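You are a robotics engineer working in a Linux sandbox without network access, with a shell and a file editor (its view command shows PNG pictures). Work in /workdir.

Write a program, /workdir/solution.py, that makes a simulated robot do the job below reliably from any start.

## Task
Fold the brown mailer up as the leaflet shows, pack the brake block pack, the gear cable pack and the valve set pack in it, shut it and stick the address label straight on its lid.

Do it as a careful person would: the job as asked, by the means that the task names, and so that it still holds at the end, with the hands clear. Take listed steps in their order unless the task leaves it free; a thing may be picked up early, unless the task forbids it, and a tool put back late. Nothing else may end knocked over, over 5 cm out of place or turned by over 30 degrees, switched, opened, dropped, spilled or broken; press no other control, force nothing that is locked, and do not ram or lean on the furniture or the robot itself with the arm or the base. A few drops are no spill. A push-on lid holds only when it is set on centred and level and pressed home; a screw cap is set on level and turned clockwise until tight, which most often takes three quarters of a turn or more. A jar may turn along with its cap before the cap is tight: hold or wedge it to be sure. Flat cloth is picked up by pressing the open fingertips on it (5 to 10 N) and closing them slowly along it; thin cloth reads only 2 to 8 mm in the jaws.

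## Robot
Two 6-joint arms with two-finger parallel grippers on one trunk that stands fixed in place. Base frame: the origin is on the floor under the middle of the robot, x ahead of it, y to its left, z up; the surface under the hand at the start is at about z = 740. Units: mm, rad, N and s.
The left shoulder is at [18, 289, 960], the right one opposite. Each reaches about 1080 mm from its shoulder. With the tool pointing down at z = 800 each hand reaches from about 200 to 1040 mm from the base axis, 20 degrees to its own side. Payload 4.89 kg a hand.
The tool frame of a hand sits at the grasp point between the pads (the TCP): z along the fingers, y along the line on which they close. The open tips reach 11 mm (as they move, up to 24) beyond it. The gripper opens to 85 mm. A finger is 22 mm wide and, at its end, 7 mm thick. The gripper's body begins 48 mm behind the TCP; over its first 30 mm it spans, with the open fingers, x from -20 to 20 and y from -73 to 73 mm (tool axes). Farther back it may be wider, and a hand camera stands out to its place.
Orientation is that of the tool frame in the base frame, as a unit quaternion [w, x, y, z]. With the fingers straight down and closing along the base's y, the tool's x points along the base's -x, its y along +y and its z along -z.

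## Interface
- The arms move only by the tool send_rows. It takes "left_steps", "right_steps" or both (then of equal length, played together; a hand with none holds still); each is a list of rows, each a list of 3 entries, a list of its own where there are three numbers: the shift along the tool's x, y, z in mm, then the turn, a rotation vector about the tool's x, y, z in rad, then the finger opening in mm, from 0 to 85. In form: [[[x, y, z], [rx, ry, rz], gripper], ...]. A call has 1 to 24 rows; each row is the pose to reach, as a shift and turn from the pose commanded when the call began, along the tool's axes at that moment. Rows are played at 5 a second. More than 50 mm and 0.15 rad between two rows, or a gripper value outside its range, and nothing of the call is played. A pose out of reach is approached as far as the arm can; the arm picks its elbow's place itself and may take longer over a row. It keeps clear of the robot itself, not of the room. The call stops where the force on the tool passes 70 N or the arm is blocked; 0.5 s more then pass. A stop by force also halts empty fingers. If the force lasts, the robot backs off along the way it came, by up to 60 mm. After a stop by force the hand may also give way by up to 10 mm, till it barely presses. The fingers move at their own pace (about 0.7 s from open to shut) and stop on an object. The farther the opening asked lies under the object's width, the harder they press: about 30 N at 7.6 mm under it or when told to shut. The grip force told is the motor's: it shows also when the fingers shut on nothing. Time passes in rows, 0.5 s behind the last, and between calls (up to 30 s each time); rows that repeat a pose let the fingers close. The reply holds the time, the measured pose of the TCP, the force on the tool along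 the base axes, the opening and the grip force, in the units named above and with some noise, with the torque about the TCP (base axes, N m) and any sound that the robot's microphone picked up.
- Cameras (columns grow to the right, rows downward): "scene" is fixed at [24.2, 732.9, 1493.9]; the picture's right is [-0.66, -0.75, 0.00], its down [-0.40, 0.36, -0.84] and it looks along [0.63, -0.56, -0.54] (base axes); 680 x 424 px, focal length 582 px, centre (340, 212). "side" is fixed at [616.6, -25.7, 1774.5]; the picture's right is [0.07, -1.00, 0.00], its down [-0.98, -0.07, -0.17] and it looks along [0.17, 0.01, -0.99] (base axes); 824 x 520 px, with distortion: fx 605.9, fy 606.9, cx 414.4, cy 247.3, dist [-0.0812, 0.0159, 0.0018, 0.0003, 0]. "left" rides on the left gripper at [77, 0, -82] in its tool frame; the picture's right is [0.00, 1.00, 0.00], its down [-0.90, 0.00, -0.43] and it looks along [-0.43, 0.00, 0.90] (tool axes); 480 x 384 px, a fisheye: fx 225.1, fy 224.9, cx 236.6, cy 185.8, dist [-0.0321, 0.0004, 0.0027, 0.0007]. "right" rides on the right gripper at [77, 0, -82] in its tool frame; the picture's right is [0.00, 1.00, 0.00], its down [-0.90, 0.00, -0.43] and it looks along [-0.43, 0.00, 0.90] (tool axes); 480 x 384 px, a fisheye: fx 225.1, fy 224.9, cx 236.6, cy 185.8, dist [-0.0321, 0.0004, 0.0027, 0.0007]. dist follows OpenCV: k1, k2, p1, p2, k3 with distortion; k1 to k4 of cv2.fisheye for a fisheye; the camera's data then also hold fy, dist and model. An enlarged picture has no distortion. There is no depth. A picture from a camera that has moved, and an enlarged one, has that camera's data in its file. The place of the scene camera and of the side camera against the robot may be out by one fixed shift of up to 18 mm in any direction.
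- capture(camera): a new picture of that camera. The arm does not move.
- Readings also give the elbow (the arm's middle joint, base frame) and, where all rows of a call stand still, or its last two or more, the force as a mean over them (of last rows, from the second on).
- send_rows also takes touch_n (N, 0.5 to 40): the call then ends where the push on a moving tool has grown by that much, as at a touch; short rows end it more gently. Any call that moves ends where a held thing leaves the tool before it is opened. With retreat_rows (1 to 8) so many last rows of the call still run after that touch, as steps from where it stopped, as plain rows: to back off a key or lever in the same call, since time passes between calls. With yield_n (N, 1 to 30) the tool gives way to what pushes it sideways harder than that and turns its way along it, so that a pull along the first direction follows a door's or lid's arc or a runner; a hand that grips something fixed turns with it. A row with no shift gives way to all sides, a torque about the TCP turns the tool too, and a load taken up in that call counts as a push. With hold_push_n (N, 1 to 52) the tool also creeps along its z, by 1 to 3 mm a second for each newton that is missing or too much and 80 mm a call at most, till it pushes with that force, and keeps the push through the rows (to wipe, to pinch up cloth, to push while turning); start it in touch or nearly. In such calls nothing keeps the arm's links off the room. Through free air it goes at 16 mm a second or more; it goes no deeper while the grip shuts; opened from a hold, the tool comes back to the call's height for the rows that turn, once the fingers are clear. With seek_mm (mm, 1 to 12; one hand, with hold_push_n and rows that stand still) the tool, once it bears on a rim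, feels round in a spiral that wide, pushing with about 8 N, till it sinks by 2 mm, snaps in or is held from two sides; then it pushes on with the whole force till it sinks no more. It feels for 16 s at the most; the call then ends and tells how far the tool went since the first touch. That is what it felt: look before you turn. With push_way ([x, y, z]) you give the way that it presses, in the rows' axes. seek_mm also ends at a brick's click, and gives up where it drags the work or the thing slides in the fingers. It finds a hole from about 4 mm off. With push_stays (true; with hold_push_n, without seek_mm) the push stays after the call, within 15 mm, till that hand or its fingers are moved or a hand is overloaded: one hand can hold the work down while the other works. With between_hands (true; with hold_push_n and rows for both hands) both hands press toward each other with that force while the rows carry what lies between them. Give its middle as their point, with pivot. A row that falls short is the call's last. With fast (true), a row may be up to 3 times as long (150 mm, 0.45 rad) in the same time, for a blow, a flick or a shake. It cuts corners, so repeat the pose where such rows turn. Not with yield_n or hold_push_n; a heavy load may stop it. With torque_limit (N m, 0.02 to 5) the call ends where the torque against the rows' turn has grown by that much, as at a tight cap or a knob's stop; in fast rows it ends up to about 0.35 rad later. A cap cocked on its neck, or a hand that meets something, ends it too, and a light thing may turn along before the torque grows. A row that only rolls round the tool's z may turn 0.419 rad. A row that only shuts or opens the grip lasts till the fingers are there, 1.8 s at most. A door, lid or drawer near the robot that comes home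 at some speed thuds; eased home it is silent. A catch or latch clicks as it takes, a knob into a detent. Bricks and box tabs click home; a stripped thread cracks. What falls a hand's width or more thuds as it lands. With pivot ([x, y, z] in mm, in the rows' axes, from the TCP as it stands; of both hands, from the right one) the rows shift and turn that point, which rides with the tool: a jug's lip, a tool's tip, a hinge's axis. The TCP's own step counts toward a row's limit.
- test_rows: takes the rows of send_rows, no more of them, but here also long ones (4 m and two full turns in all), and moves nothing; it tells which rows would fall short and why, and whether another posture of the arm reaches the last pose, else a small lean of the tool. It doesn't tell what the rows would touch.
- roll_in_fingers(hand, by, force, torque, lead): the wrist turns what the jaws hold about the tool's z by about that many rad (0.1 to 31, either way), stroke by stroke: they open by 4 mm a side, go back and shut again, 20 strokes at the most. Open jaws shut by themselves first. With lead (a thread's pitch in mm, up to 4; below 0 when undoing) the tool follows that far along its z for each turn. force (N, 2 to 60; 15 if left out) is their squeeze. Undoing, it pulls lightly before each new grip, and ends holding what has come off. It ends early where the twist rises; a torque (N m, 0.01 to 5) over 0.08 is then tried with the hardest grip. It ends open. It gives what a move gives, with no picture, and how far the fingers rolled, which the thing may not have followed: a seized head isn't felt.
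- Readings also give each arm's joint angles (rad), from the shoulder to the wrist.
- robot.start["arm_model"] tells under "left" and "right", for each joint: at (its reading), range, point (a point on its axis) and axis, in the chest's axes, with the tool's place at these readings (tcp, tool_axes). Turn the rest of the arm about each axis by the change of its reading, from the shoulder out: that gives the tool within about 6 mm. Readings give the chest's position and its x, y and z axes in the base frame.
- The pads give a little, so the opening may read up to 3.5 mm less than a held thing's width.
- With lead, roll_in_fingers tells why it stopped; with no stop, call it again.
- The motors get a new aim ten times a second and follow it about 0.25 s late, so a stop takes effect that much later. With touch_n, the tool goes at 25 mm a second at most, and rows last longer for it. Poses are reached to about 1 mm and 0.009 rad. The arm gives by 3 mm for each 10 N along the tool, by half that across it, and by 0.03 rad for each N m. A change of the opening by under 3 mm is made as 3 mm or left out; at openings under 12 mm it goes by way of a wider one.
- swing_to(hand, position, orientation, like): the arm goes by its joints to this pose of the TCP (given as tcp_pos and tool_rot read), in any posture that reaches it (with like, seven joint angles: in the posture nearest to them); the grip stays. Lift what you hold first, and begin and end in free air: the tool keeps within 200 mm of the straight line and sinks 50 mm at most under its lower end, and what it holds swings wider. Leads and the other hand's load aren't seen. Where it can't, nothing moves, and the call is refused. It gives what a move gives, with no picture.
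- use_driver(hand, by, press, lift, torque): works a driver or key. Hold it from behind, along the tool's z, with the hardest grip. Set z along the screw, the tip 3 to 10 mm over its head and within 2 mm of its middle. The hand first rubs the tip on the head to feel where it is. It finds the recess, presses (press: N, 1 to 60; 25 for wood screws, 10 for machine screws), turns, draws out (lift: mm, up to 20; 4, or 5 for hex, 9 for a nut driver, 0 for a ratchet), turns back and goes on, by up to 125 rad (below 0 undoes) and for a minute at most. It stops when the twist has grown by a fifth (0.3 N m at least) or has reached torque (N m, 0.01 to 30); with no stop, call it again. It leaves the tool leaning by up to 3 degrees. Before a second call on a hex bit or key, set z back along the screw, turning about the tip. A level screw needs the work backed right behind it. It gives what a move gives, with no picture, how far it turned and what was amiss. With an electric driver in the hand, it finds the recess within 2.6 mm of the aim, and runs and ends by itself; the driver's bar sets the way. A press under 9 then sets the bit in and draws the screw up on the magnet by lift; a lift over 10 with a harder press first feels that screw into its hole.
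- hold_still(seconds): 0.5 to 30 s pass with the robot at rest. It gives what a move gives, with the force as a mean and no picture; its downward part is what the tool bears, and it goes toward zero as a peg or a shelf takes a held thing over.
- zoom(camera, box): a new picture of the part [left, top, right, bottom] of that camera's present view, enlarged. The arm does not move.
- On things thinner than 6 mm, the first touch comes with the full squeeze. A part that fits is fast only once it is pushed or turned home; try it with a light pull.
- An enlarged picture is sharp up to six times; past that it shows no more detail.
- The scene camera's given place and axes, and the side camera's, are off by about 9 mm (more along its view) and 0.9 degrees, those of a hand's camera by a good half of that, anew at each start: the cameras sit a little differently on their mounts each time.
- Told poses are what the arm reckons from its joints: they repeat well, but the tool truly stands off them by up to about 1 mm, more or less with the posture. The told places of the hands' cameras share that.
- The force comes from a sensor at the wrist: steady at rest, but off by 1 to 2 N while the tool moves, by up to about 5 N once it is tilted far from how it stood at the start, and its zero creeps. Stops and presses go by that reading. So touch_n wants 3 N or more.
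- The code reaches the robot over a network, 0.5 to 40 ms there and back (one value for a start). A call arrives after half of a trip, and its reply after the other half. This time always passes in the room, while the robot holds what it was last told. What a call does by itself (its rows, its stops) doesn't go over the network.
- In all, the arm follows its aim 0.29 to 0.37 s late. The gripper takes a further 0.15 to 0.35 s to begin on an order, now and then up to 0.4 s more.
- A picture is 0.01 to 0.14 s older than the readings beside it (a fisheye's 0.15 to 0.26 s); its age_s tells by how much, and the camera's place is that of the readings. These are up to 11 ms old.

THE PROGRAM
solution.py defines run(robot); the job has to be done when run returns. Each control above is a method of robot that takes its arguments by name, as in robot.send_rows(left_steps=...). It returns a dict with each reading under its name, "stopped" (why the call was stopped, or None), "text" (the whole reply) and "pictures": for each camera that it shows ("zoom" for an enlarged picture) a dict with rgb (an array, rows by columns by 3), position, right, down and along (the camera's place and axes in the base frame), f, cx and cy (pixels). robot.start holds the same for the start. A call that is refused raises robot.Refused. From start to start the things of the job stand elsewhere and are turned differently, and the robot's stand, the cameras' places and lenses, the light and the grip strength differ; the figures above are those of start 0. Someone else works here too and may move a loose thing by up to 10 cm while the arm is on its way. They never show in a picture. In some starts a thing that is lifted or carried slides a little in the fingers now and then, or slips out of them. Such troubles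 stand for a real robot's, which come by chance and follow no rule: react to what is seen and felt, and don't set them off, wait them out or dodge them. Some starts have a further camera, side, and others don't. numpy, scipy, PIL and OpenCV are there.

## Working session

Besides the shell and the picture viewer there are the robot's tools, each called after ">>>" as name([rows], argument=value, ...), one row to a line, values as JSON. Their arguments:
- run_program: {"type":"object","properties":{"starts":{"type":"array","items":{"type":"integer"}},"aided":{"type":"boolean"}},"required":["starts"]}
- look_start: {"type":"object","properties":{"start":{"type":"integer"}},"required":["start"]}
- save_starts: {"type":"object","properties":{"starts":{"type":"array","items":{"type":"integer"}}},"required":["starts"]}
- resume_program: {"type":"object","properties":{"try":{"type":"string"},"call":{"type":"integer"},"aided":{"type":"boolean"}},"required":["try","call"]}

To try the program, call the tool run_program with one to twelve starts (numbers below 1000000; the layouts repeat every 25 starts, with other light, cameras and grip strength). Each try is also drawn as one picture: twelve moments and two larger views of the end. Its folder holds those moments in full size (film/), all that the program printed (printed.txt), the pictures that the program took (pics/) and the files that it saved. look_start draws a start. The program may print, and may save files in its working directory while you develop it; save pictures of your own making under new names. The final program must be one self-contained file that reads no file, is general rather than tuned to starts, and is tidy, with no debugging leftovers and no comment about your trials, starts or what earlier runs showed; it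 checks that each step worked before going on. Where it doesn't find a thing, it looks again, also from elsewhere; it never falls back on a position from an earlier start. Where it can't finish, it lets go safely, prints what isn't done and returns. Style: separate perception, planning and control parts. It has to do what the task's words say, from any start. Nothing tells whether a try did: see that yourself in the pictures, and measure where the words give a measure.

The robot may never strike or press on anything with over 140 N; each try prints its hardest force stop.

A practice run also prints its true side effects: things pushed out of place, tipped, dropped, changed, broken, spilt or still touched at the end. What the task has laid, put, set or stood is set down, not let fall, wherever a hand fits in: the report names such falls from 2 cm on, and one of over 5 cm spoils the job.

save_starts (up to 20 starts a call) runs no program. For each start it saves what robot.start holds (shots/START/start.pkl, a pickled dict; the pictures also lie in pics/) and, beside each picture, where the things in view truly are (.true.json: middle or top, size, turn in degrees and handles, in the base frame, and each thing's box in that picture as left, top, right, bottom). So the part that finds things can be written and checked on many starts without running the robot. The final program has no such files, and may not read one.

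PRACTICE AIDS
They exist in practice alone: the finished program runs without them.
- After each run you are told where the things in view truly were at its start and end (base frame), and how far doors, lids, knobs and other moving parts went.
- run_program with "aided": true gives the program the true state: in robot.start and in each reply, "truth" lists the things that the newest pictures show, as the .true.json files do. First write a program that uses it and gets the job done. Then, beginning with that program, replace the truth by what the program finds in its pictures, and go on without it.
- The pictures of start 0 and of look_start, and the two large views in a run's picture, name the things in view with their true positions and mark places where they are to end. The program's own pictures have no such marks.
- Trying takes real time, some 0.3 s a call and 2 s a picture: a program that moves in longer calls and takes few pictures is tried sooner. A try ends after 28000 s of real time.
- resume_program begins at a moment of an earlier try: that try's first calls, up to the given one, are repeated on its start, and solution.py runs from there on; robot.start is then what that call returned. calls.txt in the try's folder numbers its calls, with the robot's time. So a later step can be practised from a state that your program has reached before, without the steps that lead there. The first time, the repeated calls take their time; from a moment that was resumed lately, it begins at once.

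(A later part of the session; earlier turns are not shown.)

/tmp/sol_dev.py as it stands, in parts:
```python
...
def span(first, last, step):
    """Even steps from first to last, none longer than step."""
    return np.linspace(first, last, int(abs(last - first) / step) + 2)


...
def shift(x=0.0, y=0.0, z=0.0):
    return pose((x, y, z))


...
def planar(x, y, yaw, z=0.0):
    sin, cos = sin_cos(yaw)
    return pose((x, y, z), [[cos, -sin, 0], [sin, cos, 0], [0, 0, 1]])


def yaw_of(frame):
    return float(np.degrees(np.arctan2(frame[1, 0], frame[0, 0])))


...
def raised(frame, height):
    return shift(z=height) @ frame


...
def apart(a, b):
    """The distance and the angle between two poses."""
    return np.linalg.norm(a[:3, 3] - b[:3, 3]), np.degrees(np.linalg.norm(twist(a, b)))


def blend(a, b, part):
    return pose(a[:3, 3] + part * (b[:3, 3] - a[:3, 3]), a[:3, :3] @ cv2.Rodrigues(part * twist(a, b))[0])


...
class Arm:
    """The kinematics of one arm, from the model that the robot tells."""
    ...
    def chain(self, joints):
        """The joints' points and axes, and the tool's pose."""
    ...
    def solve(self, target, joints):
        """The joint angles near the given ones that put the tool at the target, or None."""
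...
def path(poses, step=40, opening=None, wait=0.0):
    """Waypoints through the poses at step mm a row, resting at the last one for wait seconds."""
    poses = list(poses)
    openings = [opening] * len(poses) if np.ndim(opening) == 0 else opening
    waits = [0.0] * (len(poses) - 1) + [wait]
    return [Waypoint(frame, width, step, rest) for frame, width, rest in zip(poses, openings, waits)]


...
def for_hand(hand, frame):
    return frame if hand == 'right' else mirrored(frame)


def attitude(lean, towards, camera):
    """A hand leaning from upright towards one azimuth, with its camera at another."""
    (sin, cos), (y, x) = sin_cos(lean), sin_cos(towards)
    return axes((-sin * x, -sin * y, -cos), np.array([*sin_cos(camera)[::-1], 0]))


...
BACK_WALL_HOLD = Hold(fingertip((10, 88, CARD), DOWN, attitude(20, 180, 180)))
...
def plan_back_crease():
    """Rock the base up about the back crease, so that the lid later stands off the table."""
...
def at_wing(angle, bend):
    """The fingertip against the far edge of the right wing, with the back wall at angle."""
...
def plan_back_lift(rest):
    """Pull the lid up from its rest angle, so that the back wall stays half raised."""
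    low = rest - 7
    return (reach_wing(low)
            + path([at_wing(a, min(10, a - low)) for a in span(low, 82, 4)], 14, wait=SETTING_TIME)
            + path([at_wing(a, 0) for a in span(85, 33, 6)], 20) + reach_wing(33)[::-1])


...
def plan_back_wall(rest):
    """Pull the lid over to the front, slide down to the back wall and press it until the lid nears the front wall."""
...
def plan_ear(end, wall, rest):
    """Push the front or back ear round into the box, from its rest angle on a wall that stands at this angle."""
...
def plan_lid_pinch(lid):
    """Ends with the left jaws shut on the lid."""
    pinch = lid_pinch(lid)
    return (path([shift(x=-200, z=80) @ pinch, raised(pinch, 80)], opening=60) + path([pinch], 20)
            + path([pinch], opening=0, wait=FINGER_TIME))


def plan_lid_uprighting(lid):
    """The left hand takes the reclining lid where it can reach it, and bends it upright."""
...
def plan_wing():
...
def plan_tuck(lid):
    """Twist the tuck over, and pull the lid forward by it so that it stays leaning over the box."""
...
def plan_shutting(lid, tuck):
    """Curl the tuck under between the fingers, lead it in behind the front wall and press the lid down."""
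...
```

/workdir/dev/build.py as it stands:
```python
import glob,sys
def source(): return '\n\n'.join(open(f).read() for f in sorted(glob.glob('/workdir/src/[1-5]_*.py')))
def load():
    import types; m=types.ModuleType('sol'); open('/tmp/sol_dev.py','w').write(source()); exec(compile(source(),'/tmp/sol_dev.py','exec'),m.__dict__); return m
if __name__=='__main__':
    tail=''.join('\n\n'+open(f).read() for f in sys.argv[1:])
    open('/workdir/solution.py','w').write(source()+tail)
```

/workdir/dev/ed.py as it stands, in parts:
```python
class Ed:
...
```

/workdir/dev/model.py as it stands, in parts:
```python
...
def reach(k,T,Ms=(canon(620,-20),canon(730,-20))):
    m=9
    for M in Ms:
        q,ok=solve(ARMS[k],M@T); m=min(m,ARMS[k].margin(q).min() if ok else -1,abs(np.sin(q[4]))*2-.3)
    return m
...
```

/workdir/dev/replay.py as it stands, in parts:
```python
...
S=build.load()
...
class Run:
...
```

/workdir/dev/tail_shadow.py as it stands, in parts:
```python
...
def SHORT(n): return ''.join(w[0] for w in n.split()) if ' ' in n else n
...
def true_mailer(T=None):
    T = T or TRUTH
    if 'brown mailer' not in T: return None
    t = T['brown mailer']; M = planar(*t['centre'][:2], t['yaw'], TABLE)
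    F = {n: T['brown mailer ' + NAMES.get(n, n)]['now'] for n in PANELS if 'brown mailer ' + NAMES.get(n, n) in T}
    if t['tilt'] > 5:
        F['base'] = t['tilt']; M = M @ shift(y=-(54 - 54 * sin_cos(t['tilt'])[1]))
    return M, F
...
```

```bash
cd /workdir; cat src/2_perception.py
```

```text
# ======================================================================================
# Perception: from pictures to poses and fold angles
# ======================================================================================
# A thing is first searched for on a grid, by the colours under its points. Then its
# outline is fitted to the edges in the pictures.

Fit = namedtuple('Fit', 'values support')

CELL = 4
WHOLE_TABLE = (560, 1100, -700, 700)
ON_TABLE = (30, 30, 0, 0, 0, 15)


class Shot:
    """A white-balanced picture, its camera, and which of its pixels the robot does not hide."""

    def __init__(self, camera, picture, mount, balls):
        self.camera = camera
        self.told = pose(picture['position'], axes(picture['along'], np.array(picture['right'])))
        self.frame = self.told @ mount
        self.focal = np.array([picture['f'], picture.get('fy', picture['f'])])
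        self.centre = np.array([picture['cx'], picture['cy']])
        self.fisheye = picture['dist'] if picture.get('model') == 'fisheye' else None
        rgb = np.asarray(picture['rgb'], np.float32)
        self.size = rgb.shape[:2]
        self.seen = self.unhidden(balls)
        self.rgb = self.balanced(rgb)
        self.hue, self.saturation, _ = cv2.split(cv2.cvtColor(cv2.blur(self.rgb, (2, 2)), cv2.COLOR_RGB2HSV))

    def project(self, points, frame=None):
        local = apply(inverse(self.frame if frame is None else frame), points)
        if self.fisheye is None:
            return self.centre + self.focal * local[..., :2] / np.maximum(local[..., 2:], 1)
        radius = np.maximum(np.linalg.norm(local[..., :2], axis=-1, keepdims=True), 1e-9)
        angle = np.arctan2(radius, local[..., 2:])
        bent = angle * np.polyval([*self.fisheye[::-1], 1], np.minimum(angle, 1.4) ** 2)
        return self.centre + self.focal * local[..., :2] * bent / radius

    def unhidden(self, balls):
        seen = np.ones(self.size, np.uint8)
        if self.fisheye is not None:
            rows, columns = np.indices(self.size)
            seen[np.hypot(columns - self.centre[0], rows - self.centre[1]) > self.focal[0]] = 0
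        local = apply(inverse(self.frame), balls[:, :3])
        ring = np.array([(*sin_cos(angle), 0) for angle in range(0, 360, 30)])
        for ball, (x, y, z) in zip(balls, local):
            distance = np.linalg.norm((x, y, z))
            if z > 0 and distance > ball[3] + 15:
                radius = (ball[3] + 3) / np.sqrt(1 - (ball[3] / distance) ** 2)
                rim = radius * ring @ axes(ball[:3] - self.frame[:3, 3], self.frame[:3, 0] + 0.01).T
                cv2.fillPoly(seen, [np.clip(self.project(ball[:3] + rim), -3000, 3000).astype(np.int32)], 0)
        return seen > 0

    def balanced(self, rgb):
        """The picture scaled so that the bright greys, mostly the table, come out as 1."""
        pixels = rgb[self.seen] + 1
        greys = pixels[pixels.max(axis=1) < 1.35 * pixels.min(axis=1)]
        greys = greys if len(greys) > 500 else pixels
        brightness = greys.sum(axis=1)
        return rgb / np.median(greys[brightness >= np.percentile(brightness, 60)], axis=0)

    @staticmethod
    def sample(image, pixels):
        pixels = pixels.astype(np.float32)
        return cv2.remap(image.astype(np.float32), pixels[..., 0], pixels[..., 1], cv2.INTER_LINEAR)

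    def cover(self, solids, frame=None):
        """The pixels that the solids take up."""
        mask = np.zeros(self.size, np.uint8)
        for place, slab in solids:
            low, high = np.clip(self.project(apply(place, slab.rims), frame), -2000, 2000)
            for layer in np.linspace(low, high, int(slab.thickness / 1.5) + 1):
                cv2.fillPoly(mask, [np.rint(layer * 8).astype(np.int32)], 1, shift=3)
        return mask > 0

    def coloured(self, hue, within, saturation):
        return ((np.abs((self.hue - hue + 180) % 360 - 180) < within) & (self.saturation > saturation)
                & (self.rgb.max(axis=2) > 0.08))

    def pack_colour(self, pack):
        return self.coloured(pack.hue, 10, 0.47) if pack.hue < 90 else self.coloured(pack.hue, 18, 0.36)


class Look(namedtuple('Look', 'shot tone vote usable')):
    """A shot as it shows one thing.

    tone is higher on the thing than round it; vote is 1 where a pixel looks like the thing,
    -1 where it does not and 0 where it can't be told; usable marks where edges may be sought.
    """


def card_look(shot):
    packs = np.any([shot.pack_colour(pack) for pack in PACKS], axis=0).astype(np.uint8)
    usable = shot.seen & ~(cv2.dilate(cv2.morphologyEx(packs, cv2.MORPH_OPEN, np.ones((2, 2))), np.ones((7, 7))) > 0)
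    vote = np.where(shot.coloured(32, 16, 0.2), 1.0, -1.0) * usable
    return Look(shot, shot.rgb[..., 0] - shot.rgb[..., 2], vote, usable)


def pack_look(shot, pack):
    """The tone is the pack's own colour, with grey and the brown of the card taken out."""
    red, green, blue = cv2.split(shot.rgb)
    if pack.hue < 90:
        tone = (green - blue) - 0.5 * (red - blue)
    else:
        tone = blue - red if pack.hue < 300 else (red - green) - (green - blue)
    colour = cv2.morphologyEx(shot.pack_colour(pack).astype(np.uint8), cv2.MORPH_CLOSE, np.ones((5, 5)))
    for patch in cv2.findContours(colour, cv2.RETR_EXTERNAL, cv2.CHAIN_APPROX_SIMPLE)[0]:
        if cv2.contourArea(patch) > 0.4 * cv2.contourArea(cv2.convexHull(patch)):
            cv2.fillConvexPoly(colour, cv2.convexHull(patch), 1)
    return Look(shot, tone, np.where(colour, 1.0, -1.0) * shot.seen, shot.seen)


def label_look(shot):
    white = shot.rgb.min(axis=2)
    grey = np.ptp(cv2.blur(shot.rgb, (3, 3)), axis=2) < 0.05 + 0.25 * white
    return Look(shot, white, np.clip((white - 0.4) * 5, -1, 1) * (shot.seen & grey), shot.seen)


def search(looks, groups, area, yaws):
    """The pose on the table at which the groups (points, weight) get the most votes, and their mean vote."""
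    points = np.vstack([group for group, _ in groups])
    weights = np.concatenate([np.full(len(group), weight) / len(group) for group, weight in groups])
    heights = np.round(points[:, 2] / 6) * 6
    pad = int(np.linalg.norm(points[:, :2], axis=1).max() / CELL) + 1
    xs, ys = (np.arange(low - pad * CELL, high + pad * CELL, CELL) for low, high in (area[:2], area[2:]))
    layers = {}
    for height in set(heights):
        grid = np.stack(np.meshgrid(xs, ys, [TABLE + height], indexing='ij'), axis=-1)[:, :, 0]
        votes = np.array([look.shot.sample(look.vote, look.shot.project(grid)) for look in looks])
        layers[height] = votes.sum(axis=0) / np.maximum(np.abs(votes).sum(axis=0), 1)
    rows, columns = len(xs) - 2 * pad, len(ys) - 2 * pad
    best = (-np.inf, None)
    for yaw in yaws:
        cells = np.rint(apply(planar(0, 0, yaw), points)[:, :2] / CELL).astype(int) + pad
        score = np.zeros((rows, columns), np.float32)
        for (i, j), height, weight in zip(cells, heights, weights):
            score += weight * layers[height][i:i + rows, j:j + columns]
        _, top, _, (j, i) = cv2.minMaxLoc(score)
        if top > best[0]:
            best = (top, planar(xs[i + pad], ys[j + pad], yaw, TABLE))
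    return best[1], best[0] / np.abs(weights).sum()


def around(thing, reach=130):
    x, y = thing[:2, 3]
    return x - reach, x + reach, y - reach, y + reach


def grid_on(slab, spacing, inner, outer):
    """Points on a slab's top that lie between two distances outside its outline."""
    low, high = slab.corners.min(axis=0) - max(outer, 0), slab.corners.max(axis=0) + max(outer, 0)
    points = np.array([(x, y, slab.thickness) for x in span(low[0] + 3, high[0] - 3, spacing)
                       for y in span(low[1] + 3, high[1] - 3, spacing)])
    distance = slab.distance(points)
    return points[(distance > inner) & (distance < outer)]


def outline(shot, solids, frame):
    """Which rim points of the solids lie on their joint outline, with pixels and outward normals."""
    cover = shot.cover(solids, frame)
    indices, pixels, normals, first = [], [], [], 0
    for place, slab in solids:
        rims = shot.project(apply(place, slab.rims), frame)
        ahead = np.roll(rims[0], -1, axis=0) - rims[0]
        normal = ahead[:, ::-1] * (1, -1) / (np.linalg.norm(ahead, axis=1, keepdims=True) + 1e-9)
        normal *= np.sign((normal * (rims[0] - rims[0].mean(axis=0))).sum())
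        count = rims.shape[1]
        outer = (((rims[1] - rims[0]) * normal).sum(axis=1) > 0) * count + np.arange(count)
        indices.append(first + outer)
        pixels.append(rims.reshape(-1, 2)[outer])
        normals.append(normal)
        first += 2 * count
    indices, pixels, normals = map(np.concatenate, (indices, pixels, normals))
    across = shot.sample(cover, pixels[:, None] + normals[:, None] * np.array([-3, 1.8, 4])[:, None])
    keep = (across[:, 0] > 0.9) & (across[:, 1:] < 0.3).all(axis=1)
    return indices[keep], pixels[keep], normals[keep]


def edge_offsets(look, pixels, normals, reach, contrast):
    """How far along each normal the tone drops: NaN where it does not, inf where that can't be seen."""
    if not len(pixels):
        return np.zeros(0)
    steps = np.arange(-reach - 2.5, reach + 2.6, 0.5)
    line = pixels[:, None] + normals[:, None] * steps[:, None]
    tone = look.shot.sample(look.tone, line)
    means = np.lib.stride_tricks.sliding_window_view(tone, 4, axis=1).mean(axis=2)
    inside, outside, places = means[:, :-5], means[:, 5:], steps[4:-4]
    drop = inside - outside
    clear = (drop > 0.025) & (drop > contrast * inside) & (inside > 0.025)
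    best = np.clip((drop * clear / (1 + (places / reach) ** 2)).argmax(axis=1), 1, len(places) - 2)
    before, peak, after = (drop[np.arange(len(best)), best + k] for k in (-1, 0, 1))
    offsets = places[best] + np.clip(0.25 * (after - before) / np.maximum(2 * peak - before - after, 1e-6), -0.5, 0.5)
    offsets[~clear[np.arange(len(best)), best]] = np.nan
    offsets[look.shot.sample(look.usable, line).min(axis=1) < 0.99] = np.inf
    return offsets


def fit_outline(looks, model, spread, contrast, reaches=(10, 7, 4, 3)):
    """Fit the values, which start at 0 and may be off by about spread, to the edges in the looks.

    model(values) gives the solids and the cameras' poses. The support is the share of the
    visible outline that ends up on an edge.
    """
    spread = np.array(spread, float)
    values, support = np.zeros(len(spread)), 0.0
    for reach in reaches:
        solids, frames = model(values)
        marks, visible = [], 0
        for look, frame in zip(looks, frames):
            indices, pixels, normals = outline(look.shot, solids, frame)
            offsets = edge_offsets(look, pixels, normals, reach, contrast)
            found = np.isfinite(offsets)
            visible += np.count_nonzero(~np.isinf(offsets))
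            marks.append((indices[found], pixels[found] + normals[found] * offsets[found, None], normals[found]))

        def misses(trial):
            trial_solids, trial_frames = model(trial)
            points = solid_points(trial_solids)
            return np.concatenate([((edges - look.shot.project(points[chosen], place)) * across).sum(axis=1)
                                   for look, place, (chosen, edges, across) in zip(looks, trial_frames, marks)])

        miss = misses(values)
        if len(miss) < 12:
            return Fit(values, 0.0)
        slopes = np.column_stack([(miss - misses(values + 0.01 * step)) * 100 if step.any() else 0 * miss
                                  for step in np.diag(spread)])
        prior, step = values / np.maximum(spread, 1e-9), np.zeros(len(spread))
        for scale in np.geomspace(reach / 2, 0.6, 6):
            weighted = slopes.T / (1 + ((miss - slopes @ step) / scale) ** 2) ** 2
            step = np.linalg.solve(weighted @ slopes + 4 * np.eye(len(spread)), weighted @ miss - 4 * prior)
        values = values + step * spread
        support = np.count_nonzero(np.abs(miss - slopes @ step) < 1.5) / visible
    return Fit(values, support)


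def nudge(values):
    """The pose for a shift and a rotation vector (degrees)."""
    return pose(values[:3], cv2.Rodrigues(np.radians(values[3:6]))[0])


def fit_thing(looks, frame, slab, spread, contrast):
    """A slab's pose near the frame, and the support for it."""
    cameras = [look.shot.frame for look in looks]
    fit = fit_outline(looks, lambda values: ([(frame @ nudge(values), slab)], cameras), spread, contrast)
    return frame @ nudge(fit.values), fit.support


class Eyes:
    """Finds the things in shots. Each method gives None where it does not see its thing."""

    def __init__(self):
        self.mounts = {}

    def shot(self, camera, picture, balls):
        return Shot(camera, picture, self.mounts.get(camera, np.eye(4)), balls)

    def calibrate(self, shots, mailer):
        """Learn how the hands' cameras really sit, from several views of the flat mailer."""
        def mounts(values):
            return {hand: nudge(part) for hand, part in zip(HANDS, values[6:].reshape(2, 6))}

        def model(values):
            cameras = [shot.told @ mounts(values)[shot.camera] for shot in shots]
            return mailer_solids(mailer @ nudge(values), {}), cameras

        spread = ON_TABLE + 2 * (8, 8, 8, 1, 1, 1)
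        fit = fit_outline([card_look(shot) for shot in shots], model, spread, 0.6, (12, 10, 7, 4, 3, 3))
        if fit.support < 0.75:
            return None
        self.mounts = mounts(fit.values)
        for shot in shots:
            shot.frame = shot.told @ self.mounts[shot.camera]
        return mailer @ nudge(fit.values)

    @staticmethod
    def search_mailer(looks, folds, area, yaws):
        frames = panel_frames(folds)
        points = np.vstack([apply(frames[name], grid_on(panel.slab, 26, -np.inf, -2))
                            for name, panel in PANELS.items()])
        return search(looks, [(points, 1)], area, yaws)

    def flat_mailer(self, shots):
        """The rough pose of the flat mailer, wherever it lies."""
        sheet = Slab(rectangle(-280, 280, -170, 330), CARD)
        points = grid_on(sheet, 24, -np.inf, 0)
        distance = np.min([panel.slab.distance(points) for panel in PANELS.values()], axis=0)
        groups = [(points[distance < -2], 1), (points[(distance > 10) & (distance < 50)], -0.7)]
        mailer, score = search([card_look(shot) for shot in shots], groups, WHOLE_TABLE, range(0, 360, 4))
        return mailer if score > 0.5 else None

    def mailer(self, shots, near, guesses, loose):
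        """The mailer's pose and folds, from the first guess at its folds unless another suits clearly better."""
        looks = [card_look(shot) for shot in shots]
        cameras = [shot.frame for shot in shots]

        def votes(mailer, folds):
            return sum(look.vote[look.shot.cover(mailer_solids(mailer, folds))].sum() for look in looks)

        def refine(mailer, folds):
            def state(values):
                bent = {name: folds.get(name, 0) + change for name, change in zip(loose, values[6:])}
                bent['base'] = bent['back wall'] if folds.get('base') else 0
                return mailer @ nudge(values), {**folds, **bent}

            fit = fit_outline(looks, lambda values: (mailer_solids(*state(values)), cameras),
                              ON_TABLE + tuple(loose.values()), 0.6)
            return fit.support, *state(fit.values)

        def likeliest(starts):
            fits = [refine(start, folds) for start, folds in zip(starts, guesses)]
            return fits[np.argmax([votes(*fit[1:]) + 150 * (fit is fits[0]) for fit in fits])]

        best = likeliest([near] * len(guesses))
        if best[0] < 0.75:
            yaws = yaw_of(near) + np.arange(-45, 46, 3)
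            farther = likeliest(self.search_mailer(looks, folds, around(near), yaws)[0] for folds in guesses)
            best = max(best, farther, key=lambda fit: votes(*fit[1:]))
        return best[1:] if best[0] > 0.6 else None

    def pack(self, shots, pack, area=WHOLE_TABLE, floor=0.0):
        looks = [pack_look(shot, pack) for shot in shots]
        top, ring = (grid_on(pack.slab, *rule) + (0, 0, floor) for rule in ((9, -np.inf, -2), (14, 6, 20)))
        frame, score = search(looks, [(top, 2), (ring, -1)], area, range(0, 180, 6))
        if score < 0.3:
            return None
        frame, support = fit_thing(looks, raised(frame, floor), pack.slab, ON_TABLE, 0.5)
        return frame if support > 0.4 else None

    def label_on_stand(self, shots, near=None):
        """The white label over the dark foot of its stand, which lies towards the label's top."""
        looks = [label_look(shot) for shot in shots]
        place, foot = STAND_FOOT
        lift = (0, 0, LABEL_HEIGHT)
        dark, ring = (apply(place, grid_on(foot, *rule)) + lift for rule in ((8, -np.inf, -2), (20, 25, 50)))
        white = grid_on(LABEL, 8, -np.inf, -2) + lift
        if near is None:
            near = raised(search(looks, [(dark, -1), (ring, 0.7)], WHOLE_TABLE, range(0, 180, 30))[0], LABEL_HEIGHT)
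        stand = near @ place
        look = max(looks, key=lambda look: np.count_nonzero(look.shot.cover([(stand, foot)]) & look.usable))

        def turned(yaw):
            camera = apply(inverse(planar(*stand[:2, 3], yaw, TABLE) @ shift(y=-place[1, 3])), look.shot.frame[:3, 3])
            through = dark + (camera - dark) * (LABEL_HEIGHT - dark[:, 2:]) / (camera[2] - dark[:, 2:])
            groups = [(white, 1), (dark[LABEL.distance(through) > 2], -1), (ring, 0.5)]
            return search([look], groups, around(stand, 70), [yaw])

        frame, score = max(map(turned, range(0, 360, 6)), key=lambda option: option[1])
        frame, support = fit_thing([look], raised(frame, LABEL_HEIGHT), LABEL, ON_TABLE, 0.3)
        return frame if score > 0.55 and support > 0.25 else None

    def label_near(self, shots, frame, spread):
        frame, support = fit_thing([label_look(shot) for shot in shots], frame, LABEL, spread, 0.2)
        return frame if support > 0.5 else None
```

```bash
cd /workdir; ls runs | tail -8; cat /tmp/t.py; cat runs/067*/printed.txt | cut -c1-200 | head -70; cat runs/064_start12/printed.txt | cut -c1-220
```

```text
062_start1
063_start4
064_start1
064_start12
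064_start4
065_start1
066_start4
067_start12

def run(robot):
    job=resumed(robot,'064_start12',150)
    job.mailer=np.array([[0.010883398776999658, 0.9999407740616745, 0.0, 724.2567807112185], [-0.9999407740616745, 0.010883398776999656, 0.0, -45.58202605010234], [0.0, 0.0, 1.0, 740.0], [0.0, 0.0, 0.0, 1.0]])
    W=plan_front_wall()
    TRACE[:]=['front wall','right front ear','left front ear','right outer wall','left outer wall','base']
    job.play('right',W[:-22])
    for a,b in ((-22,-17),(-17,-12),(-12,-11),(-11,-9),(-9,-7),(-7,-5),(-5,-2),(-2,None)):
        job.play('right',W[a:b])
    job.go_home()
   152 r[38,-111,15]F[8,-1,-4]w0 [727.0, -46.0] -89.0 fw=22 rfe=0 lfe=0 row=1 low=1 base=0
   153 r[38,-52,51]F[1,-3,-1]w0 [727.0, -46.0] -89.0 fw=105 rfe=0 lfe=0 row=1 low=1 base=0
   154 r[37,-30,41]F[2,-3,2]w0 [727.0, -46.0] -88.0 fw=130 rfe=0 lfe=0 row=0 low=0 base=0
   155 r[37,-19,28]F[4,-8,14]w0 [730.0, -46.0] -87.0 fw=148 rfe=-30 lfe=-30 row=1 low=1 base=0
   156 r[37,-14,18]F[3,-1,10]w0 [730.0, -46.0] -87.0 fw=160 rfe=-74 lfe=-74 row=1 low=1 base=0
   157 r[37,-25,32]F[2,1,-2]w0 [730.0, -46.0] -87.0 fw=144 rfe=-40 lfe=-40 row=1 low=1 base=0
   158 r[37,-38,44]F[1,1,-1]w0 [730.0, -46.0] -87.0 fw=144 rfe=-40 lfe=-40 row=1 low=1 base=0
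   159 r[36,-54,50]F[2,1,-1]w0 [730.0, -46.0] -87.0 fw=144 rfe=-40 lfe=-40 row=1 low=1 base=0
   160 r[35,-79,49]F[4,2,-1]w0 [730.0, -46.0] -87.0 fw=144 rfe=-40 lfe=-40 row=1 low=1 base=0
   161 r[35,-101,115]F[5,2,-1]w0 [730.0, -46.0] -87.0 fw=144 rfe=-40 lfe=-40 row=1 low=1 base=0
   162 r[236,-51,190]F[-1,0,0]w0 [734.0, -43.0] -87.0 fw=144 rfe=-40 lfe=-40 row=0 low=0 base=26
[0] t=0 find the things
[36] t=68 bring the mailer to the edge of the table
[124] t=207 fold the front wall
  [137] mailer  (0.7 0.3 0.1)  | true bw=27 
  [158] BAD mailer  (0.4 -0.7 0.0) fw=90/139 | true fw=139 lfe=-40 rfe=-40 
  [173] BAD mailer NONE  
  [181] mailer  (0.5 -0.5 0.2)  | true fw=96 lfe=-44 rfe=-44 
[181] t=345 fold the back wall
Starting a step over: a path is out of reach of the right arm
  [192] mailer  (0.4 -0.1 -0.4)  | true bw=24 
Starting a step over: a path is out of reach of the right arm
  [203] mailer  (0.2 -0.3 -0.2)  | true bw=23 
Starting a step over: a path is out of reach of the right arm
  [214] mailer  (-0.0 -0.6 0.0)  | true bw=23 
Starting a step over: a path is out of reach of the right arm
  [225] mailer  (0.5 0.3 0.0)  | true bw=23 
Stopped: the back wall stands at 23 degrees. Not done: fold the back wall, fold the ears, fold the side walls, put the packs in, fold the wings and the tuck, shut the lid, stick the label on.
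[227] t=417 end
```

```bash
cd /workdir; cat dev/dry.py; cat dev/replay.py; cat dev/t8.py
```

```text
"""Kinematic dry run with scripted eyes: reach, hand-hand, hand-thing clearances."""
import sys,json,time,pickle,inspect; sys.path.insert(0,'/workdir/dev')
import build,numpy as np,model; S=build.load()
from scipy.spatial import cKDTree
from scipy.spatial.transform import Rotation as Rot
L=json.load(open('/workdir/dev/layouts.json'))
class Robot:
    class Refused(Exception): pass
    def __init__(s,i):
        s.start=pickle.load(open(f'/workdir/shots/{i}/start.pkl','rb')); s.r=dict(s.start); s.r['text']='heard: click'
        s.arm={h:S.Arm(s.start,h) for h in S.HANDS}; s.q={h:np.array(s.start[h+'_joint angles'])[S.Arm.MOVING] for h in S.HANDS}
        s.T={h:S.Rig(s).measured(h) for h in S.HANDS}; s.w={h:85 for h in S.HANDS}; s.log=[]; s.calls=0; s.rows=0
    def hold_still(s,seconds): s.calls+=1; return s.r
    def send_rows(s,**k):
        s.calls+=1; T0=dict(s.T); n=len(k.get('left_steps') or k['right_steps']); s.rows+=n+2.5; assert n<=24
        tag='/'.join([f.function for f in inspect.stack(0)[3:] if f.filename.startswith('/tmp/sol') and f.function not in('run','play','action','<lambda>','work')][:2])
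        for j in range(n):
            sp={}
            for h in S.HANDS:
                sp[h]=0
                if h+'_steps' in k:
                    p,r,w=k[h+'_steps'][j]; T=T0[h]@S.pose(p,Rot.from_rotvec(r).as_matrix()); d,a=S.apart(s.T[h],T); assert d<=50 and a<=8.59,(d,a,tag)
                    s.T[h],s.w[h],sp[h]=T,w,d; q=s.arm[h].solve(T,s.q[h]); assert q is not None,tag; s.q[h]=q
            s.log.append([tag,dict(s.T),dict(s.w),sp,s.job.mailer,dict(s.job.folds),None,{p:f for p,f in s.job.packs.items() if p is not s.job.carried},dict(s.q)])
        s.r=dict(s.r)
        for h in S.HANDS:
            x,y,z,w=Rot.from_matrix(s.T[h][:3,:3]).as_quat(); s.r[h+'_tool_rot']=[w,x,y,z]; s.r[h+'_tcp_pos']=s.T[h][:3,3]
            s.r[h+'_joint angles']=np.insert(s.q[h],2,0); s.r[h+'_grip_width']=s.w[h]
        return s.r
def dry(i,full=True):
    l=L[str(i)]; e=min((590,640,690),key=lambda v:abs(v-l['edge'][1])); P=lambda v,z=740:S.planar(v[0],v[1],v[3],z)
    rb=Robot(i); job=rb.job=S.Job(rb); g=job.rig; lab=P(l['address label'],800); npic=[0]
    def who(): return [f.function for f in inspect.stack(0)[2:4]][0]
    def feel(h,T,force=4):
        w=who(); p=S.apply(T,(0,0,24))
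        if w=='feel_edge':
            a=g.aim[h]
            if p[0]-a[0,3]>50: g.move({h:S.path([S.shift(x=e-11-a[0,3])@a],8)}); return True
            if p[0]>e-11: return True
        hit=w in('hold','shove'); g.move({h:S.path([S.raised(T,5*hit)],8)}); return hit
    ck=g.check
    def check(rows):
        try: ck(rows)
        except S.Trouble as x:
            h='left' if 'left' in str(x) else 'right'; q=g.joints(h)
            for n,(T,w) in enumerate(rows[h]):
                q2=g.arms[h].solve(T,q)
                if q2 is None: break
                q=q2
            print('   ',x,[f.function for f in inspect.stack(0)[2:6]],n,len(rows[h]),S.apply(S.inverse(job.mailer)@T,(0,0,24)).round(),T[:3,3].round(),np.round(q,2).tolist()); raise
    g.check=check
    g.feel=feel; g.bear_down=lambda *a:None; job.holds=lambda p:True; job.is_in=lambda p:True
    g.width=lambda h:3 if who()=='slide' else g.opening[h]
    def shots(c=S.HANDS): npic[0]+=len(c); return []
    job.shots=shots; E=job.eyes; E.shot=lambda *a:None
    E.flat_mailer=lambda s:P(l['brown mailer']); E.calibrate=lambda s,m:m; E.label_on_stand=lambda s,a=None:lab; E.label_near=lambda s,f,*a:f
    E.pack=lambda s,p,*a:job.packs.get(p,P(l[p.name]))
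    def mailer(s,near,G,loose):
        for r in rb.log:
            if r[6] is None and len(G)>1: r[6]=G[0]
        return near,G[0]
    E.mailer=mailer; t=time.time(); out=''
    for n,f in job.steps():
        try: f()
        except S.Trouble as x: out=f'FAILED {n}: {x}'; break
    sh=sum(r[0].startswith('shove') for r in rb.log)
    print(i,out,'calls',rb.calls,'time',round(rb.rows*.2),'pics',npic[0],'shove rows',sh,'y',job.station[1,3].round() if job.station is not None else '',round(time.time()-t))
    W={}
    def note(k,v,lim):
        if v<lim: W[k]=min(W.get(k,99),round(float(v)))
    arms=[model.Arm(rb.start,h) for h in S.HANDS]
    for n,(tag,T,w,sp,M,A,B,packs,q) in enumerate(rb.log):
        if max(sp.values())<.5 or M is None: continue
        if np.linalg.norm(T['left'][:3,3]-T['right'][:3,3])<380 and n%2: note(tag+':arms',model.arms_gap(arms,[q[h] for h in S.HANDS],[w[h] for h in S.HANDS]),10)
        for h in S.HANDS:
            if sp[h]<.5: continue
            C,N=model.cloud(w[h]); C=S.apply(T[h],C[::3]); N=N[::3]
            if C[:,2].min()>965: continue
            def gap(solids,K=C):
                o=99
                for F,sl in solids:
                    Q=S.apply(S.inverse(F),K); dz=np.abs(Q[:,2]-sl.thickness/2)-sl.thickness/2
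                    k=(dz<15)&(Q[:,:2]>sl.corners.min(0)-15).all(1)&(Q[:,:2]<sl.corners.max(0)+15).all(1)
                    if k.any(): o=min(o,np.hypot(np.maximum(sl.distance(Q[k]),0),np.maximum(dz[k],0)).min())
                return o
            k=(C[:,0]>e)&(N!='pad')&(N!='finger')
            if k.any(): note(f'{tag}:{h[0]}:table',C[k,2].min()-740,8)
            if 'label' not in tag: note(f'{tag}:{h[0]}:stand',gap([(lab@S.STAND_FOOT[0],S.STAND_FOOT[1]),(lab@S.shift(y=12,z=-60),S.block(50,100,60))]),12)
            near=sorted(packs,key=lambda p:S.apart(packs[p],T[h])[0])[1 if tag.split('/')[0] in('pick','shove','feel','grip') or 'pick' in tag or 'shove' in tag else 0:]
            note(f'{tag}:{h[0]}:pack',gap([(packs[p],p.slab) for p in near]),6)
            if sp[h]>21 and 'drag' not in tag and (full or any(x in tag for x in('put_in','pick','shove','label','slide','feel_edge'))):
                v=max(gap(S.mailer_solids(M,F)) for F in(A,B or A))
                if v<4: note(f'{tag}:{h[0]}:mailer@{np.round(S.apply(S.inverse(M)@T[h],(0,0,24))).astype(int).tolist() if full else ""}',v,4)
    if W: print('   ',W)
if __name__=='__main__':
    for a in sys.argv[1:]: dry(int(a.rstrip('f')),a.endswith('f'))
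"""Replay recorded perception calls offline."""
import sys,glob,pickle,hashlib,time; sys.path.insert(0,'/workdir/dev')
import build,numpy as np,cv2
np.set_printoptions(precision=2,suppress=True,linewidth=200)
S=build.load()
src=open('/workdir/dev/tail_shadow.py').read()
exec("TRUTH={}\nNAMES = {'tuck': 'tuck flap', 'left wing': 'left lid wing', 'right wing': 'right lid wing'}\ndef SHORT(n): return ''.join(w[0] for w in n.split()) if ' ' in n else n\n"+src[src.index('def true_mailer'):src.index('_shot = Eyes.shot')],S.__dict__)
PACK={p.name:p for p in S.PACKS}
class Run:
    def __init__(s,name):
        s.dir=glob.glob(f'/workdir/runs/{name}*')[0]; s.R=pickle.load(open(s.dir+'/record.pkl','rb')); s.pics={}
        for f in glob.glob(s.dir+'/pics/*.png'):
            im=np.ascontiguousarray(cv2.imread(f)[...,::-1]); s.pics[hashlib.sha1(im.tobytes()).hexdigest()]=im
    def eyes(s,r):
        e=S.Eyes(); e.mounts=dict(r['mounts']); return e
    def shots(s,r,e=None):
        e=e or s.eyes(r); return [e.shot(c,dict(m,rgb=s.pics[h]),b.astype(float)) for c,m,h,b in r['shots'] if h in s.pics]
    def args(s,r): return [PACK.get(a,a) if isinstance(a,str) else a for a in r['args']]
    def get(s,n,method=None): return [r for r in s.R if r['n']==n and method in(None,r['method'])][0]
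def picture(shot,layers=(),k=1,vote=None):
    im=np.clip(shot.rgb[...,::-1]*190,0,255); im[~shot.seen]=im[~shot.seen]*.6+(70,0,0)
    if vote is not None: im[vote>0]=im[vote>0]*.6+(0,90,0)
    im=cv2.resize(im.astype(np.uint8),None,fx=k,fy=k,interpolation=cv2.INTER_CUBIC)
    for solids,col in layers:
        for F,sl in solids:
            P=(np.clip(shot.project(S.apply(F,sl.rims[1])),-2000,2000)+.5)*k-.5; cv2.polylines(im,[np.rint(P*8).astype(np.int32)],True,col,1,cv2.LINE_AA,3)
    return im
def sheet(ims,cols=3,name='t'):
    H=max(i.shape[0] for i in ims); W=max(i.shape[1] for i in ims); ims=[cv2.copyMakeBorder(i,0,H-i.shape[0],0,W-i.shape[1],0) for i in ims]
    while len(ims)%cols: ims.append(0*ims[0])
    cv2.imwrite(f'/workdir/pics/{name}.png',np.vstack([np.hstack(ims[i:i+cols]) for i in range(0,len(ims),cols)]))
def show(run,n,method=None,k=1,which=None):
    r=[r for r in run.R if r['n']==n and method in(None,r['method'])][-1]; e=run.eyes(r); sh=run.shots(r,e); a=run.args(r); got=getattr(e,r['method'])(sh,*a); T=r['truth']; m=r['method']
    if m=='mailer': L=[(S.mailer_solids(*S.true_mailer(T)),(0,255,0))]+([(S.mailer_solids(*got),(0,0,255))] if got else []); V=lambda s:None
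    elif m=='pack': L=[([(S.true_thing(a[0].name,T),a[0].slab)],(0,255,0))]+([([(got,a[0].slab)],(0,0,255))] if got is not None else []); V=lambda s:None
    else: L=[([(S.true_thing('address label',T),S.LABEL)],(0,255,0))]+([([(got,S.LABEL)],(0,0,255))] if got is not None else []); V=lambda s:None
    return [picture(s,L,k,V(s)) for i,s in enumerate(sh) if which is None or i in which]
"""Replay all recorded calls of some methods; list the misses."""
import sys; sys.path.insert(0,'/workdir/dev')
from replay import *
methods=sys.argv[1].split(',')
for name in sys.argv[2:]:
  for d in sorted(glob.glob(f'/workdir/runs/{name}*')):
    try: run=Run(d.split('/')[-1])
    except Exception as x: continue
    out=[]; E=[]
    for r in run.R:
        m=r['method']
        if m not in methods: continue
        e=run.eyes(r); sh=run.shots(r,e); a=run.args(r)
        if len(sh)<len(r['shots']) and not sh: continue
        got=getattr(e,m)(sh,*a); T=r['truth']
        if got is None: out.append(f"{r['n']}:{m[:7]}{a[0].name[:3] if m=='pack' else ''} NONE"); continue
        if m=='mailer':
            M,F=S.true_mailer(T); er=S.pose_error(got[0],M); df={S.SHORT(n):(round(got[1].get(n,0)),round(F.get(n,0))) for n in a[2] if abs(got[1].get(n,0)-F.get(n,0))>12 and a[2][n]>5}
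            if max(abs(er[:2]))>4 or abs(er[2])>2 or df: out.append(f"{r['n']}:{S.fmt(er)}{df}")
        else:
            er=S.pose_error(got,S.true_thing(a[0].name if m=='pack' else 'address label',T),180 if m=='pack' else 360)
            if max(abs(er[:2]))>5 or abs(er[2])>5: out.append(f"{r['n']}:{m[:7]}{a[0].name[:3] if m=='pack' else ''}{S.fmt(er)}")
        E.append(er)
    print(d.split('/')[-1],len(E),np.abs(E).mean(0) if E else '',out,flush=True)
```

```bash
cd /workdir; sed -n 155,185p runs/064_start12/calls.txt | cut -c1-150; cat > dev/t7.py <<'E'
import sys; sys.path.insert(0,'/workdir/dev')
from replay import *
run=Run('064_start12')
for r in run.R:
    if r['method']=='mailer' and 135<r['n']<200:
        M,F=S.true_mailer(r['truth']); print(r['n'],M[:2,3],S.yaw_of(M),{S.SHORT(k):round(v) for k,v in F.items() if abs(v)>3})
E
python3 dev/t7.py
```

```text
155 288.6 s send_rows
156 289.7 s hold_still
157 289.7 s capture
158 289.7 s capture
159 294.0 s send_rows
160 296.1 s send_rows
161 298.4 s send_rows
162 300.6 s send_rows
163 302.7 s send_rows
164 306.6 s send_rows
165 307.6 s hold_still
166 307.6 s capture
167 307.7 s capture
168 312.2 s send_rows
169 316.0 s send_rows
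170 317.3 s send_rows
171 318.4 s send_rows
172 319.5 s hold_still
173 319.5 s capture
174 325.6 s send_rows
175 331.1 s send_rows
176 336.6 s send_rows
177 339.9 s send_rows
178 344.2 s send_rows
179 345.2 s hold_still
180 345.3 s capture
181 345.3 s capture
182 349.8 s send_rows
183 353.6 s send_rows
184 355.1 s send_rows
185 356.3 s send_rows
137 [726.12 -45.1 ] -89.0 {'bw': 27, 'base': 27}
144 [725. -45.] -89.0 {'bw': 26}
150 [725. -45.] -89.0 {'bw': 26}
158 [728.54 -44.19] -88.0 {'fw': 139, 'bw': 25, 'rfe': -40, 'lfe': -40, 'base': 26}
167 [722. -44.] -90.0 {'fw': 90, 'bw': 25, 'rfe': -40, 'lfe': -40}
173 [722. -44.] -90.0 {'fw': 90, 'bw': 25, 'rfe': -40, 'lfe': -40}
181 [723.53 -42.  ] -90.0 {'fw': 96, 'bw': 25, 'rfe': -44, 'lfe': -44, 'base': 26}
187 [727. -44.] -88.0 {'fw': 95, 'bw': 24, 'rfe': -44, 'lfe': -44}
192 [724.34 -40.24] -87.0 {'fw': 94, 'bw': 24, 'rfe': -44, 'lfe': -44, 'base': 24}
198 [725. -41.] -87.0 {'fw': 92, 'bw': 23, 'rfe': -44, 'lfe': -44}
```

```bash
cd /workdir; cat > dev/t10.py <<'E'
"""Reach margin of every plan at the mailer: how far (mm) the mailer may lie behind its station at edge 690."""
import sys,pickle; sys.path.insert(0,'/workdir/dev')
import build,numpy as np; S=build.load()
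st=pickle.load(open('/workdir/shots/12/start.pkl','rb'))
arms={h:S.Arm(st,h) for h in S.HANDS}; q0={h:np.array(st[h+'_joint angles'])[S.Arm.MOVING] for h in S.HANDS}
def ok(h,W,M,side):
    q=q0[h]; prev=arms[h].chain(q)[2]
    home=S.planar(720,0,-90,740)@S.for_hand(h,S.HOME)
    for n,T in enumerate([home]+[M@S.for_hand(side,w.pose) for w in W]):
        d,a=S.apart(prev,T)
        for p in S.span(0,1,1/max(d/80,a/25,.5))[1:]:
            q=arms[h].solve(S.blend(prev,T,p),q)
            if q is None or q[2]<0.2: return n-1
        prev=T
    return None
P={'back_crease':('right',S.plan_back_crease()),'back_lift22':('right',S.plan_back_lift(22)),'back_wall34':('right',S.plan_back_wall(34)),
 'ear':('right',S.plan_ear('back',90,-45)),'earL':('left',S.plan_ear('back',90,-45)),'lidup':('l',S.plan_lid_uprighting(-25)),'wing':('right',S.plan_wing()),'wingL':('left',S.plan_wing()),
 'tuck':('right',S.plan_tuck(0)),'shut':('right',S.plan_shutting(20,46)),'pinchR':('r',S.plan_lid_pinch(0)),'holdB':('l',S.path([S.raised(S.BACK_WALL_HOLD.pose,130),S.BACK_WALL_HOLD.pose]))}
for name in sys.argv[1:] or P:
    h,W=P[name]; side={'l':'right','r':'left'}.get(h,h); h={'l':'left','r':'right'}.get(h,h); out=[]
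    for y in (60,0,-60,-135):
        for dx in range(60,-40,-5):
            n=ok(h,W,S.planar(723+dx,y,-90,740),side)
            if n is None: break
            last=n
        out.append((y,dx,last if dx<60 else '',len(W)))
    print(name,out,flush=True)
E
OMP_NUM_THREADS=1 python3 dev/t10.py
```

```text
back_crease [(60, 60, '', 33), (0, 60, '', 33), (-60, 60, '', 33), (-135, 60, '', 33)]
back_lift22 [(60, -25, 1, 34), (0, -10, 1, 34), (-60, 5, 1, 34), (-135, 15, 0, 34)]
back_wall34 [(60, -20, 1, 47), (0, -5, 1, 47), (-60, 10, 1, 47), (-135, 15, 0, 47)]
ear [(60, 20, 0, 42), (0, 25, 0, 42), (-60, 25, 0, 42), (-135, 20, 0, 42)]
earL [(60, 25, 0, 42), (0, 25, 0, 42), (-60, 20, 0, 42), (-135, 0, 3, 42)]
lidup [(60, 55, 1, 21), (0, 30, 1, 21), (-60, 0, 1, 21), (-135, -35, 1, 21)]
wing [(60, 60, '', 35), (0, 60, '', 35), (-60, 60, '', 35), (-135, 60, '', 35)]
wingL [(60, 60, '', 35), (0, 60, '', 35), (-60, 60, '', 35), (-135, 60, '', 35)]
tuck [(60, 10, 1, 45), (0, 45, 1, 45), (-60, 60, '', 45), (-135, 60, '', 45)]
shut [(60, 60, '', 44), (0, 60, '', 44), (-60, 60, '', 44), (-135, 60, '', 44)]
pinchR [(60, 40, 1, 4), (0, 60, '', 4), (-60, 60, '', 4), (-135, 60, '', 4)]
holdB [(60, 60, '', 2), (0, 60, '', 2), (-60, 60, '', 2), (-135, 20, 0, 2)]
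```

```bash
cd /workdir; cat > /tmp/e.py <<'E'
import sys; sys.path.insert(0,'/workdir/dev')
from ed import Ed
with Ed(3) as e:
    e.r('''def at_wing(angle, bend):
    """The fingertip against the far edge of the right wing, with the back wall at angle."""
    rotation = attitude(20, 0, 0)
''','''def at_wing(angle, bend, towards=0):
    """The fingertip against the far edge of the right wing, with the back wall at angle."""
    rotation = attitude(20, towards, 0)
''')
    e.r('''    start = shift(y=15) @ at_wing(angle, 0)
    return path([shift(x=110, z=100) @ start, raised(start, 70), start], opening=0)
''','''    """The hand comes down behind the wing, leaning towards the robot for the sake of its reach."""
    start = shift(y=15) @ at_wing(angle, 0, towards=-25)
    return path([shift(110, -30, 100) @ start, raised(start, 60), start], opening=0)
''')
    e.r("for a in span(low, 82, 4)], 14","for a in span(low, 82, 4)[1:]], 14")
    e.r("for a in span(low, 124, 4)], 14","for a in span(low, 124, 4)[1:]], 14")
    e.r("path([shift(x=40, z=90) @ start, raised(start, 30)], opening=0)","path([shift(40, -20 * (outward + 1), 90) @ start, raised(start, 30)], opening=0)")
E
python3 /tmp/e.py; OMP_NUM_THREADS=1 python3 dev/t10.py back_lift22 back_wall34 ear earL; cat dev/ed.py
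```

```text
back_lift22 [(60, 0, 3, 33), (0, 15, 3, 33), (-60, 30, 3, 33), (-135, 40, 3, 33)]
back_wall34 [(60, 10, 3, 46), (0, 25, 3, 46), (-60, 40, 3, 46), (-135, 50, 3, 46)]
ear [(60, 20, 1, 42), (0, 30, 1, 42), (-60, 30, 1, 42), (-135, 30, 1, 42)]
earL [(60, 30, 1, 42), (0, 30, 1, 42), (-60, 20, 1, 42), (-135, 0, 3, 42)]
class Ed:
    def __init__(s,n):
        import glob; s.p=glob.glob(f'/workdir/src/{n}_*.py')[0]; s.s=open(s.p).read()
    def r(s,a,b):
        assert s.s.count(a)==1,(s.s.count(a),a); s.s=s.s.replace(a,b); return s
    def between(s,a,b,new):
        assert s.s.count(a)==1,(s.s.count(a),a)
        i=s.s.index(a); j=s.s.index(b,i+1) if b else len(s.s); s.s=s.s[:i]+new+s.s[j:]; return s
    def __enter__(s): return s
    def __exit__(s,t,*a):
        if t is None: open(s.p,'w').write(s.s)
```

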